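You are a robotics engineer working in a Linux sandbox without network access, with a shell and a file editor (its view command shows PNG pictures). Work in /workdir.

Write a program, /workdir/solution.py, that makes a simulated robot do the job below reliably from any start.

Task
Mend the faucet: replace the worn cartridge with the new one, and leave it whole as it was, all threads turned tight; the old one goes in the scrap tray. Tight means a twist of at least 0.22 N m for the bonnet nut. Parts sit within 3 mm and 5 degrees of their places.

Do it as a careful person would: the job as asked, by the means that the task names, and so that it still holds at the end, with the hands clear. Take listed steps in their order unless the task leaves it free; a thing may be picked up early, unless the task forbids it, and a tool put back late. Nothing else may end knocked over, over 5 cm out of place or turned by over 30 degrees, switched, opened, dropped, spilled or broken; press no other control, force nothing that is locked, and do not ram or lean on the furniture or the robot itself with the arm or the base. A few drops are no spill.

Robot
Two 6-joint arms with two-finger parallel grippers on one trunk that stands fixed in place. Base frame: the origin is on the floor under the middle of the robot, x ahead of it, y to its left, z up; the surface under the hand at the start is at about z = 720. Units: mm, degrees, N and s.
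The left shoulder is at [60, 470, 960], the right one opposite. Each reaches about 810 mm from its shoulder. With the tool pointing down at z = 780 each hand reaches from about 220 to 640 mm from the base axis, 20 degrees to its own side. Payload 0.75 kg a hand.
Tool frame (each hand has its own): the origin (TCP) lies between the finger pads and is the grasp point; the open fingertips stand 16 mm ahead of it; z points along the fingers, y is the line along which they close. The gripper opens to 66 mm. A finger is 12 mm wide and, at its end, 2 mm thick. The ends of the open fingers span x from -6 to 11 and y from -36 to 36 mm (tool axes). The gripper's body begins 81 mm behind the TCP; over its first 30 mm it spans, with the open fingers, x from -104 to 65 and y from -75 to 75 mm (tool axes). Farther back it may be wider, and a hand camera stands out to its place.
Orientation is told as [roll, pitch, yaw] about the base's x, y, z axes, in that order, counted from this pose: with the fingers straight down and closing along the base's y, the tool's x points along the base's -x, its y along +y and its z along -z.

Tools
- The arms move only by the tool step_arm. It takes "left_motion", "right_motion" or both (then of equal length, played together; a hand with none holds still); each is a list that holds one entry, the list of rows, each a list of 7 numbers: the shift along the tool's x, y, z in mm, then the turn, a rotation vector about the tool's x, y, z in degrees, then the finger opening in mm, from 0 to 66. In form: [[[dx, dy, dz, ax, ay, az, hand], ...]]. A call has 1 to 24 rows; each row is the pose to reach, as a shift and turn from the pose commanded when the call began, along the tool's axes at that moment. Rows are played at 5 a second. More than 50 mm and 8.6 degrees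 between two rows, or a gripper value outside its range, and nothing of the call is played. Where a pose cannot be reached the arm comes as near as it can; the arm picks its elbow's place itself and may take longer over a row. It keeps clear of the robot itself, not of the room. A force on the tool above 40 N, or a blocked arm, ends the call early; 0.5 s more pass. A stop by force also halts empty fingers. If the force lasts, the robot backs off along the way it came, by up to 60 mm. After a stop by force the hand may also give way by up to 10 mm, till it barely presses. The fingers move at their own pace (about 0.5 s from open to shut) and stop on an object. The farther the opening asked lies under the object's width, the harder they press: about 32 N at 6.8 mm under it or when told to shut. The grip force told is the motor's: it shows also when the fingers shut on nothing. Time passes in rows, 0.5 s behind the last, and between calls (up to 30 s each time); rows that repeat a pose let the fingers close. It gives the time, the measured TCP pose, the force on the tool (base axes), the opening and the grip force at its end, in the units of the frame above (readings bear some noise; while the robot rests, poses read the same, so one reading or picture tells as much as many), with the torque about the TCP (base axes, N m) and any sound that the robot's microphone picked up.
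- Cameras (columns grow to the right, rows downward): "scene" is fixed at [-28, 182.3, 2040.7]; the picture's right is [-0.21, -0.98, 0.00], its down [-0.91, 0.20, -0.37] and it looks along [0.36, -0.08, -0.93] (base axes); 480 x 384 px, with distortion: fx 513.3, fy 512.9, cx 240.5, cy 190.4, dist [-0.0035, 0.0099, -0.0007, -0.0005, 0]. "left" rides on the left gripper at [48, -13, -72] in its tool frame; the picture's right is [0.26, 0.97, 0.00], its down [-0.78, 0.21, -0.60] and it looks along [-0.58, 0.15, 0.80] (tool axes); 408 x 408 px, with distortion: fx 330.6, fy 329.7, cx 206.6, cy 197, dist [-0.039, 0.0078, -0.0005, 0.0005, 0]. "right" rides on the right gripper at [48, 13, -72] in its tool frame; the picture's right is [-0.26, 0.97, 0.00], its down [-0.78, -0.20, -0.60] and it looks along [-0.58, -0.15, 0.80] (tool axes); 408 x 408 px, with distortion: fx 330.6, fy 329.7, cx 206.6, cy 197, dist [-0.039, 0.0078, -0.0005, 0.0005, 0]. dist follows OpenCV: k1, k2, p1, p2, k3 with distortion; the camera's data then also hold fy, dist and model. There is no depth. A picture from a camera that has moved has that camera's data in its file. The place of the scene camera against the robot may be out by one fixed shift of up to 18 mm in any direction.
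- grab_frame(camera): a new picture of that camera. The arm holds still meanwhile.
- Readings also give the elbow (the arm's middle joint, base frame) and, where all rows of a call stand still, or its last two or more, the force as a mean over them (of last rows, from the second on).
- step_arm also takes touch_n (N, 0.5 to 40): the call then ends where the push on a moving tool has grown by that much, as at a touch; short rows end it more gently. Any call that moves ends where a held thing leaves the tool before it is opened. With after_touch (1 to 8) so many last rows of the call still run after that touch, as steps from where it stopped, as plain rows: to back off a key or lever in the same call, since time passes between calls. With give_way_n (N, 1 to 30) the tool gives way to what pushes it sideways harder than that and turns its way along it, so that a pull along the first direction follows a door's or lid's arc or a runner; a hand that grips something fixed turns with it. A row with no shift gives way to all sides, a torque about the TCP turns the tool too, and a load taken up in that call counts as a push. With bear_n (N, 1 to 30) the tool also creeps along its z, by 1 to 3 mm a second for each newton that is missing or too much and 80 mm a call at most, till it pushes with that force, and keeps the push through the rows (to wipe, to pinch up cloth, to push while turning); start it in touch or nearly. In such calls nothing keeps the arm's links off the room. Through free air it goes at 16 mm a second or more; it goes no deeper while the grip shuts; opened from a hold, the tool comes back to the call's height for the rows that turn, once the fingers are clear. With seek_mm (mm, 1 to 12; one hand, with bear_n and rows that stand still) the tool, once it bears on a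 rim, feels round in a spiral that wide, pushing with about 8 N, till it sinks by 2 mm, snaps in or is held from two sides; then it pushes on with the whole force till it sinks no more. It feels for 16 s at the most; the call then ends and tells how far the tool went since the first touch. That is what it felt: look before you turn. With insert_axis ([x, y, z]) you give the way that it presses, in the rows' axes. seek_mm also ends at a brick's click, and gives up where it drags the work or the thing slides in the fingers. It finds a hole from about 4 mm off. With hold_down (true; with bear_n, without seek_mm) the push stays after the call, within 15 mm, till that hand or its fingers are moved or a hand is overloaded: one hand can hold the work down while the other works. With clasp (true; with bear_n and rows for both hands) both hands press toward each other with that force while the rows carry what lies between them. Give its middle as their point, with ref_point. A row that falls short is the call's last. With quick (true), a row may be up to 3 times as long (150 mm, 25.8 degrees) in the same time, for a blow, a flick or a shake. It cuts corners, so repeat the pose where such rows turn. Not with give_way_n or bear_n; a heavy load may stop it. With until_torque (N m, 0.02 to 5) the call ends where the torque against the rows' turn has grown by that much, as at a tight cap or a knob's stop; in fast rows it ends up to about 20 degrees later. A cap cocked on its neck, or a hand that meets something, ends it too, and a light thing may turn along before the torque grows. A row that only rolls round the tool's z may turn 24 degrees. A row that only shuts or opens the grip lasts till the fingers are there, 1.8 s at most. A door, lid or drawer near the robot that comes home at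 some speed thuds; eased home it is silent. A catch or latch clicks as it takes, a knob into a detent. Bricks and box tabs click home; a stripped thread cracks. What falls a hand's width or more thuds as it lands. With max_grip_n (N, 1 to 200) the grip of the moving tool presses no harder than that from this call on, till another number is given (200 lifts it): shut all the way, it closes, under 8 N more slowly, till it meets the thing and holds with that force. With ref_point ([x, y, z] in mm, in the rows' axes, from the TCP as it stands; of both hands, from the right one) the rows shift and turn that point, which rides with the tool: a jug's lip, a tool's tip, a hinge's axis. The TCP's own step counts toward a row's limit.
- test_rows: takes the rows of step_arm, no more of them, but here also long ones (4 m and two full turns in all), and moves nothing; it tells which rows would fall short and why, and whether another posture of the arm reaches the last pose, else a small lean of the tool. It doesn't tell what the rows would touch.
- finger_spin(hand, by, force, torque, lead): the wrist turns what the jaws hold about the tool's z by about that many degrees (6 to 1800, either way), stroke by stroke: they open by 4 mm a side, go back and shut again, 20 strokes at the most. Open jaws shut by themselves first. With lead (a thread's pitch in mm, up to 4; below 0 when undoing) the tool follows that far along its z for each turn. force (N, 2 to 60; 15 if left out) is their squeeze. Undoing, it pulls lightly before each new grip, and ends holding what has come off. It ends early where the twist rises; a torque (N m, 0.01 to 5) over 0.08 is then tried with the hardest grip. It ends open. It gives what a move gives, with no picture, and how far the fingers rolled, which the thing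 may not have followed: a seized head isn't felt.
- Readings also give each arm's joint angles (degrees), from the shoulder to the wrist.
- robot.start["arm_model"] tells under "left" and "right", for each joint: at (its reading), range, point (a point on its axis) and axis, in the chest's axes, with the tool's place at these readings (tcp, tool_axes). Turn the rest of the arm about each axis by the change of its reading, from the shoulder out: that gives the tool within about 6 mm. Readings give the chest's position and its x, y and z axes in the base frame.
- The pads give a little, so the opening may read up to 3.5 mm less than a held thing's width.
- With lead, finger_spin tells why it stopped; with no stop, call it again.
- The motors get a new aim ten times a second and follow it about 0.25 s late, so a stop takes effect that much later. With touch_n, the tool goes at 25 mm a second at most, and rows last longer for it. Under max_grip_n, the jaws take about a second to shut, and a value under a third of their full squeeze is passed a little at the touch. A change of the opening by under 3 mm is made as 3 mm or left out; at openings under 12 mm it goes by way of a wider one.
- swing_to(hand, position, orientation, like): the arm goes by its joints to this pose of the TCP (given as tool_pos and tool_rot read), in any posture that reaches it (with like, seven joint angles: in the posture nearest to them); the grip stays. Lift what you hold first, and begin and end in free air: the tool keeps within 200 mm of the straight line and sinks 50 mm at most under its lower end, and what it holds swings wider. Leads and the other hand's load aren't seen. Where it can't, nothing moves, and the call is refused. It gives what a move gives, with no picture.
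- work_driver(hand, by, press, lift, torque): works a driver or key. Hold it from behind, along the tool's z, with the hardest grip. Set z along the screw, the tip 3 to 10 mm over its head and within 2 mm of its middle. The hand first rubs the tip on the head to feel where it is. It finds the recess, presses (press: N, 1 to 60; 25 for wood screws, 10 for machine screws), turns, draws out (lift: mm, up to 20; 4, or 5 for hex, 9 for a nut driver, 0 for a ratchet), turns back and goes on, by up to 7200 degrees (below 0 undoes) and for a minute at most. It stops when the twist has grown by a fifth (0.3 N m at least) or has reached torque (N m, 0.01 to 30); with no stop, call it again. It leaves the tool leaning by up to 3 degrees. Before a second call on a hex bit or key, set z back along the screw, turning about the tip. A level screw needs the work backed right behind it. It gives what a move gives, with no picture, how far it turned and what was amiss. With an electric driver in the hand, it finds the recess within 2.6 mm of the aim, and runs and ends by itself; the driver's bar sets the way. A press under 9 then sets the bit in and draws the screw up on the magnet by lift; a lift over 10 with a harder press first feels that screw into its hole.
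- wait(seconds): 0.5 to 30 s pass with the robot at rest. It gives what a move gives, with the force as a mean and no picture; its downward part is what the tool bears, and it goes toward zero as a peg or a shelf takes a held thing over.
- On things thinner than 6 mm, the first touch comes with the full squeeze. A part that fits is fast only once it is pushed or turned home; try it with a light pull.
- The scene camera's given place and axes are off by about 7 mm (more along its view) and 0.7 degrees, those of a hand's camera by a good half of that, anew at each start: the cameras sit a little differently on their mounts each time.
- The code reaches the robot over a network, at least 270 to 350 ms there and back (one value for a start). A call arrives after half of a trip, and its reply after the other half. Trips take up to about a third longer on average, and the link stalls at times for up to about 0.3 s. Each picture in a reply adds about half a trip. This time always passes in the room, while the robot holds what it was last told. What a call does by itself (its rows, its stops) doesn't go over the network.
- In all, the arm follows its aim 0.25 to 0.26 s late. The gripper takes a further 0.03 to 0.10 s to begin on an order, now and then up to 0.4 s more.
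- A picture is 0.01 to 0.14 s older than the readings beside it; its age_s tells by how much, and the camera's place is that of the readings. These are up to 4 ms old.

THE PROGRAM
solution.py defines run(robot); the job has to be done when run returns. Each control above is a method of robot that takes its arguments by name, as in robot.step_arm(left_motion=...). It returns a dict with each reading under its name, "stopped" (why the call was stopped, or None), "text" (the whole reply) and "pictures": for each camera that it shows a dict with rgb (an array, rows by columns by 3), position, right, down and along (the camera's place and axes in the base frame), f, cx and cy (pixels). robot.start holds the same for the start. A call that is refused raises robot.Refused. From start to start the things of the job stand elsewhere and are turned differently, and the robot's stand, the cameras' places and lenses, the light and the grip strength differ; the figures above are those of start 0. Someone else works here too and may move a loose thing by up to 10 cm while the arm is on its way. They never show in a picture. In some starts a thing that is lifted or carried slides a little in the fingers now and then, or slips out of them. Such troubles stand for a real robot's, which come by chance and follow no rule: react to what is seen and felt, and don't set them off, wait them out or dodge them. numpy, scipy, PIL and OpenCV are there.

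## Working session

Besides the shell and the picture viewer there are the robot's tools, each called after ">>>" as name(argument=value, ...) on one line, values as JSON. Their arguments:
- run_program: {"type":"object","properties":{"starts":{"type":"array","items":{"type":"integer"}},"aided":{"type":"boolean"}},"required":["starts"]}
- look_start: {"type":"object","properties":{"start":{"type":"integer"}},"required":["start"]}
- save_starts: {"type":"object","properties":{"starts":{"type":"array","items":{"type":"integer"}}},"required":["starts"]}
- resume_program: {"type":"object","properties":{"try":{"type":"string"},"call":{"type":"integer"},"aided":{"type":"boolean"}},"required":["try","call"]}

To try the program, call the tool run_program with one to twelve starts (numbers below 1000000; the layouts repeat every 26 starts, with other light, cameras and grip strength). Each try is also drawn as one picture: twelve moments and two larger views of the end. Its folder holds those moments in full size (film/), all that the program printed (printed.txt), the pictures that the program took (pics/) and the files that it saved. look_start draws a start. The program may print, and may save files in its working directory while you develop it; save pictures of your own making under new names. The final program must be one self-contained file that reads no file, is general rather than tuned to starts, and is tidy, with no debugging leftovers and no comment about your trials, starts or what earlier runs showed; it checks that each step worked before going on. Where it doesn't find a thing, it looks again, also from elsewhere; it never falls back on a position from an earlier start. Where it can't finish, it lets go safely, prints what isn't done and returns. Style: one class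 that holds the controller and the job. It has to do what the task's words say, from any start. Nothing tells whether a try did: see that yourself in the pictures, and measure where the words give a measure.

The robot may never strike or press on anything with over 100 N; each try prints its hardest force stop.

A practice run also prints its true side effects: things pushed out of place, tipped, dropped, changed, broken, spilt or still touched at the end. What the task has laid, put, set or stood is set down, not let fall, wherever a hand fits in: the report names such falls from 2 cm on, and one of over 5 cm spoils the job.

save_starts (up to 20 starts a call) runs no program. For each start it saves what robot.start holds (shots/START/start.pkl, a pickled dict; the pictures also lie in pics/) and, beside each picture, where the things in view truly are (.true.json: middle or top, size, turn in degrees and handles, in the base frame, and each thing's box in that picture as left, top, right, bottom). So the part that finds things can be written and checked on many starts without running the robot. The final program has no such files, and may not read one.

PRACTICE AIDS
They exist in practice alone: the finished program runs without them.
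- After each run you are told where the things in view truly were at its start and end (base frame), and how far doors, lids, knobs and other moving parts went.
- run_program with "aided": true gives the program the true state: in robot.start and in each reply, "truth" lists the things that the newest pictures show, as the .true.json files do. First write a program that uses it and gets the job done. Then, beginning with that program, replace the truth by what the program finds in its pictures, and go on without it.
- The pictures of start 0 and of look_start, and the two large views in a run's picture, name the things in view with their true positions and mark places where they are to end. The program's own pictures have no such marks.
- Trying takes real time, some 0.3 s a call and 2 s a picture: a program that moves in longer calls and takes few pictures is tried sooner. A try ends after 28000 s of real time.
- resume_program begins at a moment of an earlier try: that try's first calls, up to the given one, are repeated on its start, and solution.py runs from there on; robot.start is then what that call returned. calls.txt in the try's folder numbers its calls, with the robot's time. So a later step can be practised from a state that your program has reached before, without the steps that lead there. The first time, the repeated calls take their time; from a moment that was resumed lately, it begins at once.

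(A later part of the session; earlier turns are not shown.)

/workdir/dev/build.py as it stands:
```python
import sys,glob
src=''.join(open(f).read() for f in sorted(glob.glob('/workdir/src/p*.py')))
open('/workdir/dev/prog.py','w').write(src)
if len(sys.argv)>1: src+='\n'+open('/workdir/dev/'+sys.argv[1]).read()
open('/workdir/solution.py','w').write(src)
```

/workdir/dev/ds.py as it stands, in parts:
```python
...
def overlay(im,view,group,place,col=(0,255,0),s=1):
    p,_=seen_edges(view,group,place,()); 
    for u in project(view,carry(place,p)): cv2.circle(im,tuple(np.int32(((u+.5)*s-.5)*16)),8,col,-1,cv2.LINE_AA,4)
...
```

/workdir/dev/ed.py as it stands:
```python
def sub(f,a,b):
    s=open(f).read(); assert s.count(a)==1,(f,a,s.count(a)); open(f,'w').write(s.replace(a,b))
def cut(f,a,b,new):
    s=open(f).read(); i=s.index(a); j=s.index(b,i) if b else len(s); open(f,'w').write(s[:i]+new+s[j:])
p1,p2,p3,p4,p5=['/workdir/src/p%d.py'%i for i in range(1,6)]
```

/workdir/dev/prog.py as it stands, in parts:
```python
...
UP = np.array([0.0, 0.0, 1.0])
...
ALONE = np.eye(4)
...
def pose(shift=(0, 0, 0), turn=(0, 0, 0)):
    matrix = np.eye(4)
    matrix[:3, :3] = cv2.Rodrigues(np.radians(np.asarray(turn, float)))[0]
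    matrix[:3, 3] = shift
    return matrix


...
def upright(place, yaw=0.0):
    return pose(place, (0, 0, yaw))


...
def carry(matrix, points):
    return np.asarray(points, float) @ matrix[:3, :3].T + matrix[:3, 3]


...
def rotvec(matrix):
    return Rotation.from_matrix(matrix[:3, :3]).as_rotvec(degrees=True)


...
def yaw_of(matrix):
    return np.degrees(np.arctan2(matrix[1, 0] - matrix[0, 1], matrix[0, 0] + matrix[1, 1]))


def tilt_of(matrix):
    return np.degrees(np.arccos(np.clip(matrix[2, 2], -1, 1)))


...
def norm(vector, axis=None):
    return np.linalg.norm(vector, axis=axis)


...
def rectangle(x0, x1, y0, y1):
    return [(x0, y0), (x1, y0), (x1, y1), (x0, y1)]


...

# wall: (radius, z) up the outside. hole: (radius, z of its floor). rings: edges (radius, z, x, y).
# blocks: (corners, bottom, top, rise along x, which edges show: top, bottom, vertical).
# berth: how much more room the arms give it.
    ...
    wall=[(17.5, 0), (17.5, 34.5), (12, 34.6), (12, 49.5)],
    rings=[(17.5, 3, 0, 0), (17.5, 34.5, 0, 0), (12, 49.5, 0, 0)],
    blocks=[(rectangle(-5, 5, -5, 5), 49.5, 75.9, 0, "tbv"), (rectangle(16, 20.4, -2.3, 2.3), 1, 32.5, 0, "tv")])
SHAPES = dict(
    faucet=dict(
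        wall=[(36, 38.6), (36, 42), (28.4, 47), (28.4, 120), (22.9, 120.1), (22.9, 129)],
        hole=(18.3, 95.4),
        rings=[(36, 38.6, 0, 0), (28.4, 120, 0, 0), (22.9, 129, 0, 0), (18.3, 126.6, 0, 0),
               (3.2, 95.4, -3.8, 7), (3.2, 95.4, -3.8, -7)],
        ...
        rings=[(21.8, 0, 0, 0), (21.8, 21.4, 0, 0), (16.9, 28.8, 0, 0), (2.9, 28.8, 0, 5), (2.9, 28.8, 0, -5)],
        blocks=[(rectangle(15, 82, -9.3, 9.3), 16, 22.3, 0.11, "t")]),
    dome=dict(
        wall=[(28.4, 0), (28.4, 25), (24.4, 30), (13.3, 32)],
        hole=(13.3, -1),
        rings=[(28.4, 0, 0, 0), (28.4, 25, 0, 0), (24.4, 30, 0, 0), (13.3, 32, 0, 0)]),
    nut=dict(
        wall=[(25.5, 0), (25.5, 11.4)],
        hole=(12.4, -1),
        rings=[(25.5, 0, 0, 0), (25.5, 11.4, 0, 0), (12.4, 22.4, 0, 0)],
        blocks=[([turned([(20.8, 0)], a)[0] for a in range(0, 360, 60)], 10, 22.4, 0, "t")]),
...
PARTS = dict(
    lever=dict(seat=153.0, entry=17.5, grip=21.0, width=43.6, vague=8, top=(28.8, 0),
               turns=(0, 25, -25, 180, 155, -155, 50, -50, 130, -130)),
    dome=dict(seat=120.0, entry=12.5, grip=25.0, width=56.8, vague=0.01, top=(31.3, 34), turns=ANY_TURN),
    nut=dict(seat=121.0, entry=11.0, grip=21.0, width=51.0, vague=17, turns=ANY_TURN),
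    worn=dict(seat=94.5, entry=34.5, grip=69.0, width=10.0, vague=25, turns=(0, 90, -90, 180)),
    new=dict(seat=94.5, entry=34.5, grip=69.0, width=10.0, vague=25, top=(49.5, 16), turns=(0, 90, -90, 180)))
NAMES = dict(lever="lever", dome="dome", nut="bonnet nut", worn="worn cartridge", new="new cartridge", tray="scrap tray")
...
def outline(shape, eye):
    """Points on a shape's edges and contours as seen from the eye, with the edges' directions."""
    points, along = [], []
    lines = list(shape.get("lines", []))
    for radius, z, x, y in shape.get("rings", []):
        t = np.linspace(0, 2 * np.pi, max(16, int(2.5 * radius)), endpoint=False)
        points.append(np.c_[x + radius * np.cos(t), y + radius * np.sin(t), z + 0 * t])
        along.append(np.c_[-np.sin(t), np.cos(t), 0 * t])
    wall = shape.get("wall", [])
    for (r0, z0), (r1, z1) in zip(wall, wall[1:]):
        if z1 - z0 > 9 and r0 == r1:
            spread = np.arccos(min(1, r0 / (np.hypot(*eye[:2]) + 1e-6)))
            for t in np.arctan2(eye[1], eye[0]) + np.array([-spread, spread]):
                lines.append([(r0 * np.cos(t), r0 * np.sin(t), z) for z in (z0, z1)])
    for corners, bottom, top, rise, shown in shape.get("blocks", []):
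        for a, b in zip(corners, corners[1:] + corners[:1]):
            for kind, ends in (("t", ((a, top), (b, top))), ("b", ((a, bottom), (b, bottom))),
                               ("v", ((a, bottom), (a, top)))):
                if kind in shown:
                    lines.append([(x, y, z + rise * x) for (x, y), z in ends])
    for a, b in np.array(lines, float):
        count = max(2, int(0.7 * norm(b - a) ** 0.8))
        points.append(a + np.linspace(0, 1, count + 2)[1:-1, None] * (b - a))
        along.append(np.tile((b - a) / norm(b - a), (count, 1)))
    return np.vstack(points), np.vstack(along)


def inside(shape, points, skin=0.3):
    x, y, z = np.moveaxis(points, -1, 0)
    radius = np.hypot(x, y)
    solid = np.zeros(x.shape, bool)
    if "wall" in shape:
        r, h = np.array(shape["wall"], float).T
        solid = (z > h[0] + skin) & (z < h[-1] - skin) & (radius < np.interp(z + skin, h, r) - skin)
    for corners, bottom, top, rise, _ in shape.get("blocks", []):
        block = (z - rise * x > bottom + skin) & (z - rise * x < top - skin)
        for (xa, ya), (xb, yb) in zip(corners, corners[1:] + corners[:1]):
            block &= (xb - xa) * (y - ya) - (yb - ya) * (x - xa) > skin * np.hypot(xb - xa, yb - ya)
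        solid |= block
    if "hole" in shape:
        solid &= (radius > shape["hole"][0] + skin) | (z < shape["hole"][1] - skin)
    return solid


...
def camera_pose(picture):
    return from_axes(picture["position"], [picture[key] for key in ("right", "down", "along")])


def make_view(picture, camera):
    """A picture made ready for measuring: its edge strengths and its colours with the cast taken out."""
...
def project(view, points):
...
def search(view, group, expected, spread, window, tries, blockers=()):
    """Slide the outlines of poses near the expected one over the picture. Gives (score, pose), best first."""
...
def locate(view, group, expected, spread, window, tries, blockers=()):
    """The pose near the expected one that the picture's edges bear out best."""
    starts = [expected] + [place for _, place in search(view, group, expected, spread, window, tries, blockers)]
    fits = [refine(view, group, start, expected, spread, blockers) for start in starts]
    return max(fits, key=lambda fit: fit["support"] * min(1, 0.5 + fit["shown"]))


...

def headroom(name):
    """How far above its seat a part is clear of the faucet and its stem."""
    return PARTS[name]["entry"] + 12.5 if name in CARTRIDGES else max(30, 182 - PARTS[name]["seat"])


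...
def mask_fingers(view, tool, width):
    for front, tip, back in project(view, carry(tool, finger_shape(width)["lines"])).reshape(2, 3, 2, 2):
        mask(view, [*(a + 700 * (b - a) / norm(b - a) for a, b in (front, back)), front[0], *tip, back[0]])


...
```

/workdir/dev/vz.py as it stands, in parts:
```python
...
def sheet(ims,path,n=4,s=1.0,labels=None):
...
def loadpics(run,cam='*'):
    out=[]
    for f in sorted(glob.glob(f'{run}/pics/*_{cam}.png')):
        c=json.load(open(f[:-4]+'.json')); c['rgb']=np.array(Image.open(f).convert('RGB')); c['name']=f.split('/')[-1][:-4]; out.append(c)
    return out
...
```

```bash
cd /workdir; cat >> dev/ds.py <<'E'
def views(run):
    V=pickle.load(open(run+'/views.pkl','rb')); P=[c for c in loadpics(run) if not c['name'].endswith('scene')]
    for v in V:
        c=min(P,key=lambda c:norm(np.array(c['position'])-v['pic']['position'])+abs(c.get('age_s',0)-v['pic'].get('age_s',0))); v['rgb']=c['rgb']; v['run']=run.split('/')[-1]
    return V
def remake(v):
    w=make_view(dict(v['pic'],rgb=v['rgb']),v['camera']); mask_fingers(w,v['tool'],v['width']); return w
E
cat > dev/d1.py <<'E'
from ds import *
L=[]
for run in sorted(glob.glob('/workdir/runs/035_*')): L+=[v for v in views(run) if 'lost' in v]
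pickle.dump(L,open('/workdir/dev/lost.pkl','wb')); print(len(L))
S=[v for v in L if v['lost'] in v['truth'] and v['truth'][v['lost']]['tilt']>5]
seen={}; 
for v in S: seen[(v['run'],v['lost'])]=v
S=sorted(seen.values(),key=lambda v:v['lost']); ims=[]
for v in S:
    u=np.int32(project(remake(v),np.array([v['truth'][v['lost']]['centre']],float))[0]); im=np.pad(v['rgb'],((110,110),(110,110),(0,0))); ims.append(im[u[1]:u[1]+220,u[0]:u[0]+220])
sheet(ims,'/workdir/dev/s.png',6,1,['%s %s %d'%(v['run'][9:],v['lost'],v['truth'][v['lost']]['tilt']) for v in S])
E
python dev/d1.py; tail -8 runs/035_start29/calls.txt
```

```text
99
39 103.0 s step_arm
40 104.2 s step_arm
41 105.5 s step_arm
42 106.7 s step_arm
43 107.8 s swing_to
44 109.6 s step_arm
45 110.0 s grab_frame
46 112.2 s step_arm
```

View /workdir/dev/s.png

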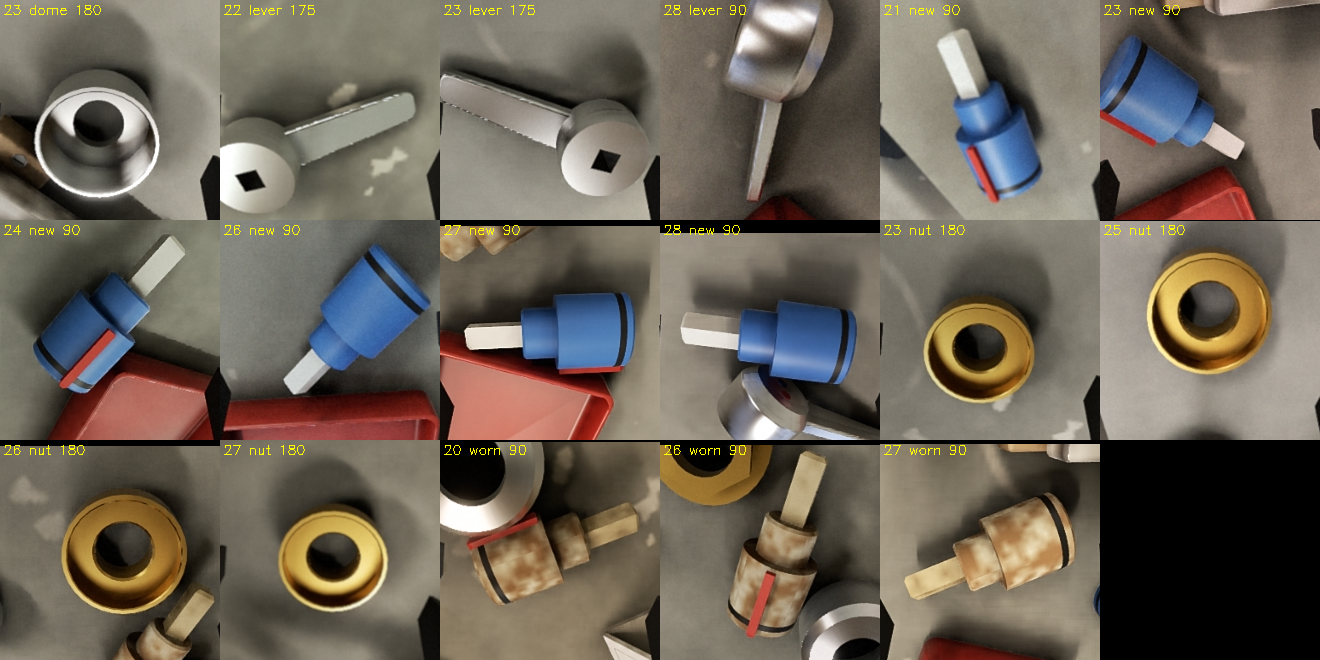

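```bash
cd /workdir; cat > dev/d2.py <<'E'
from ds import *
ims=[];lab=[]; D=[]
for run in sorted(glob.glob('/workdir/runs/035_*')):
    S,arms,st=pickle.load(open(run+'/scenes.pkl','rb')); ref=[c for c in loadpics(run,'scene') if not c['name'].startswith('000')][0]
    for s in S: s['ref']=ref; s['run']=run[-2:]; s['start']=st; s['arms']=arms; D.append(s)
pickle.dump(D,open('/workdir/dev/scenes.pkl','wb'))
for s in D:
    if s['name'] in('lever','dome') and len(ims)<12 and s['truth'][s['name']]['centre'][2]>700:
        a,b=(make_view(p,camera_pose(p)) for p in (s['ref'],s['pic']))
        d=abs(a['colour']-b['colour']).max(2); im=np.uint8(np.clip(d*600,0,255)); im=np.dstack([im]*3).copy()
        u=project(b,np.array([s['truth'][s['name']]['centre']],float))[0]; cv2.circle(im,tuple(np.int32(u)),22,(0,255,0),1)
        ims.append(im); lab.append('%s %s'%(s['run'],s['name']))
sheet(ims,'/workdir/dev/s.png',4,0.68,lab)
E
python dev/d2.py
```

```text
(no output)
```

View /workdir/dev/s.png

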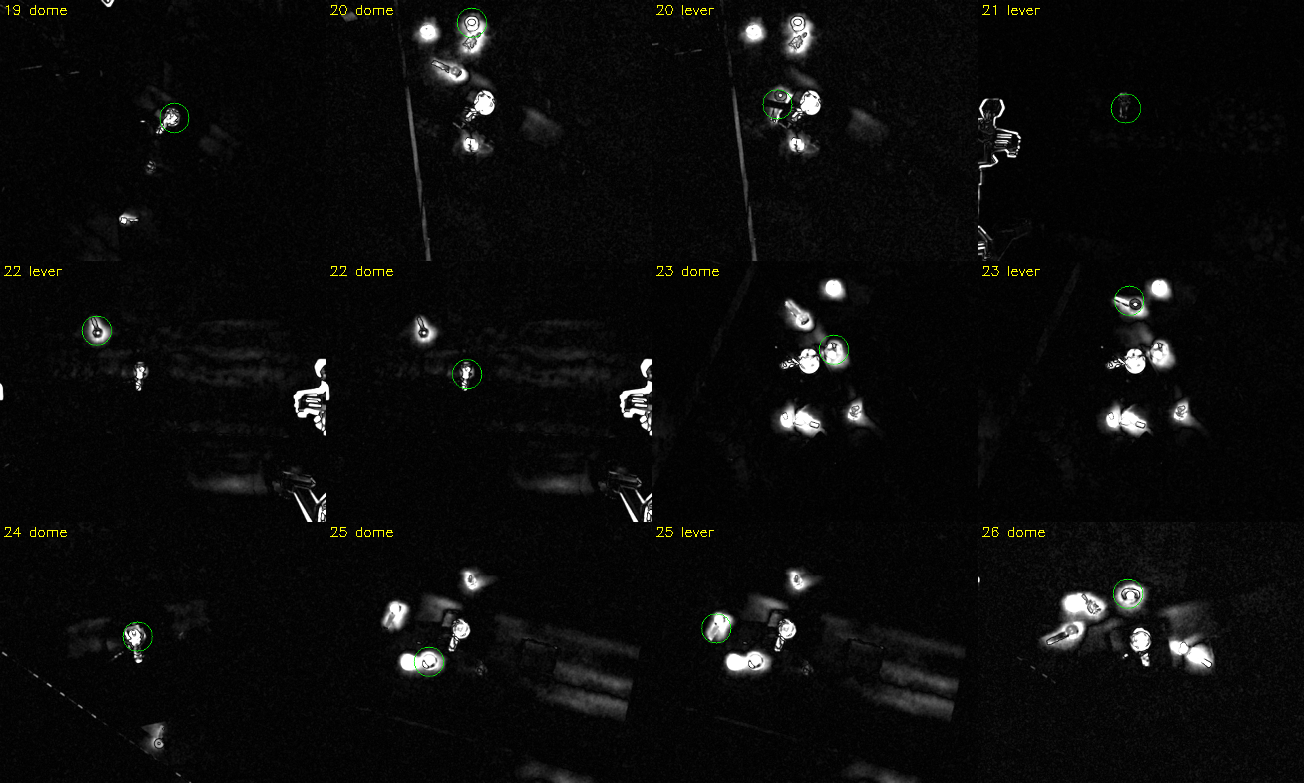

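```bash
cd /workdir; cat > /tmp/e.py <<'E'
import sys; sys.path.insert(0,'/workdir/dev')
from ed import *
sub(p1,'''# wall: (radius, z) up the outside. hole: (radius, z of its floor). rings: edges (radius, z, x, y).
''','''# wall: (radius, z) up the outside. holes: (radius, bottom, top). rings: edges (radius, z, x, y).
# under: (radius, z) of more rings, which show when it is seen from the side or from below.
''')
sub(p1,"hole=(18.3, 95.4),","holes=[(18.3, 95.4, 130)],")
sub(p1,"        hole=(13.3, -1),\n","        holes=[(13.3, -1, 33), (26.5, -1, 28)],\n        under=[(26.5, 0), (13.3, 29)],\n")
sub(p1,"        hole=(12.4, -1),\n","        holes=[(12.4, -1, 23), (23.4, -1, 10)],\n        under=[(23.4, 0), (12.4, 10)],\n")
sub(p1,"    rings=[(17.5, 3, 0, 0),","    under=[(17.5, 0), (17.5, 6), (12, 34.6)],\n    rings=[(17.5, 3, 0, 0),")
sub(p1,'''    if "hole" in shape:
        solid &= (radius > shape["hole"][0] + skin) | (z < shape["hole"][1] - skin)
''','''    for size, bottom, top in shape.get("holes", []):
        solid &= (radius > size + skin) | (z < bottom - skin) | (z > top + skin)
''')
sub(p1,'''    for radius, z, x, y in shape.get("rings", []):
''','''    low = eye[2] < 0.4 * norm(eye)
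    for radius, z, x, y in shape.get("rings", []) + [(*ring, 0, 0) for ring in shape.get("under", []) if low]:
''')
sub(p1,"                if kind in shown:\n",'                if kind in shown or (low and kind == "b" and "under" in shape):\n')
sub(p1,"        blocks=[(rectangle(15, 82","        under=[],\n        blocks=[(rectangle(15, 82")
sub(p1,'''def headroom(name):''','''def resting(name, place):
    """The part tipped into the nearest attitude that it can rest in, with its middle over the origin."""
    up = place[2, :3]
    sides = [(0, 1, 0), (0, -1, 0)] if name == "lever" else [np.r_[up[:2], 0] / (norm(up[:2]) + 1e-9)]
    rest = max([UP, *sides, *PARTS[name]["turned_over"]], key=lambda way: up @ way)
    if rest is UP:
        return upright((0, 0, 0), yaw_of(place))
    tip = Rotation.align_vectors([UP], [place[:3, :3] @ rest])[0]
    place = pose(turn=tip.as_rotvec(degrees=True)) @ pose(turn=rotvec(place))
    points = carry(place, outline(SHAPES[name], -UP)[0])
    return pose(-np.r_[(points.min(0) + points.max(0))[:2] / 2, points[:, 2].min()]) @ place


def fallen_poses(name):
    """All the ways in which a part may lie about the origin."""
    turns = [(0, 0, 0), (180, 0, 0), (90, 0, 0)] + [(-90, 0, 0)] * (name == "lever")
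    for turn in turns:
        rest = resting(name, pose(turn=turn))
        if name == "lever" or abs(rest[2, 2]) < 0.5:
            yield from (upright((0, 0, 0), yaw) @ rest for yaw in range(0, 360, 15))
        else:
            yield from (upright((0, 0, 0), yaw) @ rest for yaw in (0, 20, 40))


def headroom(name):''')
sub(p1,'''vague=8, top=(28.8, 0),''','''vague=8, top=(28.8, 0), turned_over=[(-0.087, 0, -0.996)],''')
sub(p1,'''top=(31.3, 34), ''','''top=(31.3, 34), turned_over=[-UP], ''')
sub(p1,'''vague=17, ''','''vague=17, turned_over=[-UP], ''')
sub(p1,'''vague=25, turns''','''vague=25, turned_over=[], turns''')
sub(p1,'''vague=25, top=(49.5, 16), ''','''vague=25, top=(49.5, 16), turned_over=[], ''')
E
python /tmp/e.py; python dev/build.py
cat > dev/d3.py <<'E'
from ds import *
L=pickle.load(open('/workdir/dev/lost.pkl','rb'))
S=[v for v in L if v['lost'] in v['truth'] and v['truth'][v['lost']]['tilt']>20]
seen={}
for v in S: seen[(v['run'],v['lost'])]=v
S=sorted(seen.values(),key=lambda v:v['lost']); ims=[]; lab=[]
for v in [S[i] for i in (0,1,2,3,4,6,10,15)]:
    w=remake(v); name=v['lost']; t=v['truth'][name]; g=[(SHAPES[name],ALONE)]; t0=time.time()
    c=[]
    for p in fallen_poses(name):
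        if abs(tilt_of(p)-t['tilt'])<30: c+=search(w,g,pose((*t['centre'][:2],720))@p,np.array([0,0,0,4,4,4]),30,4)[:1]
    c.sort(key=lambda x:-x[0])
    f=max((locate(w,g,p,np.array([4,4,4,4,4,20 if name!='lever' else 4]),8,30) for _,p in c[:3]),key=lambda f:f['support'])
    print(name,'%.1fs'%(time.time()-t0),np.array([x[0] for x in c[:4]]),f['support'],tilt_of(f['pose']),f['pose'][:3,3],t['centre'])
    im=cv2.resize(v['rgb'],None,fx=2,fy=2,interpolation=cv2.INTER_CUBIC); overlay(im,w,g,f['pose'],s=2)
    u=np.int32(2*project(w,np.array([t['centre']],float))[0]); im=np.pad(im,((220,220),(220,220),(0,0))); ims.append(im[u[1]+20:u[1]+420,u[0]:u[0]+440])
sheet(ims,'/workdir/dev/s.png',3)
E
python dev/d3.py
```

```text
dome 0.2s [ 0.25  0.24  0.23] 0.713918722289792 179.85944312211515 [ 511.16  214.92  752.54] [518.0, 226.0, 736.0]
lever 0.2s [ 0.14  0.14  0.11  0.10] 0.46384787553691786 169.75348546515846 [ 603.41  244.39  761.79] [636.0, 260.0, 734.0]
lever 0.2s [ 0.16  0.15  0.15  0.13] 0.6343170799008692 174.63789070821593 [ 385.48  365.30  751.80] [359.0, 377.0, 734.0]
lever 0.3s [ 0.16  0.15  0.14  0.13] 0.482968234523689 97.0601039598341 [445.97 -41.65 736.29] [416.0, -43.0, 737.0]
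new 0.3s [ 0.21  0.21  0.15  0.15] 0.6516808672608758 87.93237956180629 [344.27 -29.11 736.88] [355.0, 9.0, 739.0]
new 0.4s [ 0.22  0.22  0.17  0.17] 0.6114617811832349 91.06919311860985 [ 569.77    3.15  734.65] [598.0, 16.0, 739.0]
nut 0.2s [ 0.24  0.24  0.23] 0.6478216299458829 179.61201556815442 [ 443.55  465.36  743.83] [445.0, 475.0, 731.0]
worn 0.3s [ 0.29  0.29  0.11  0.11] 0.7177328802817905 89.13775292841133 [ 431.70  302.58  735.43] [434.0, 339.0, 739.0]
```

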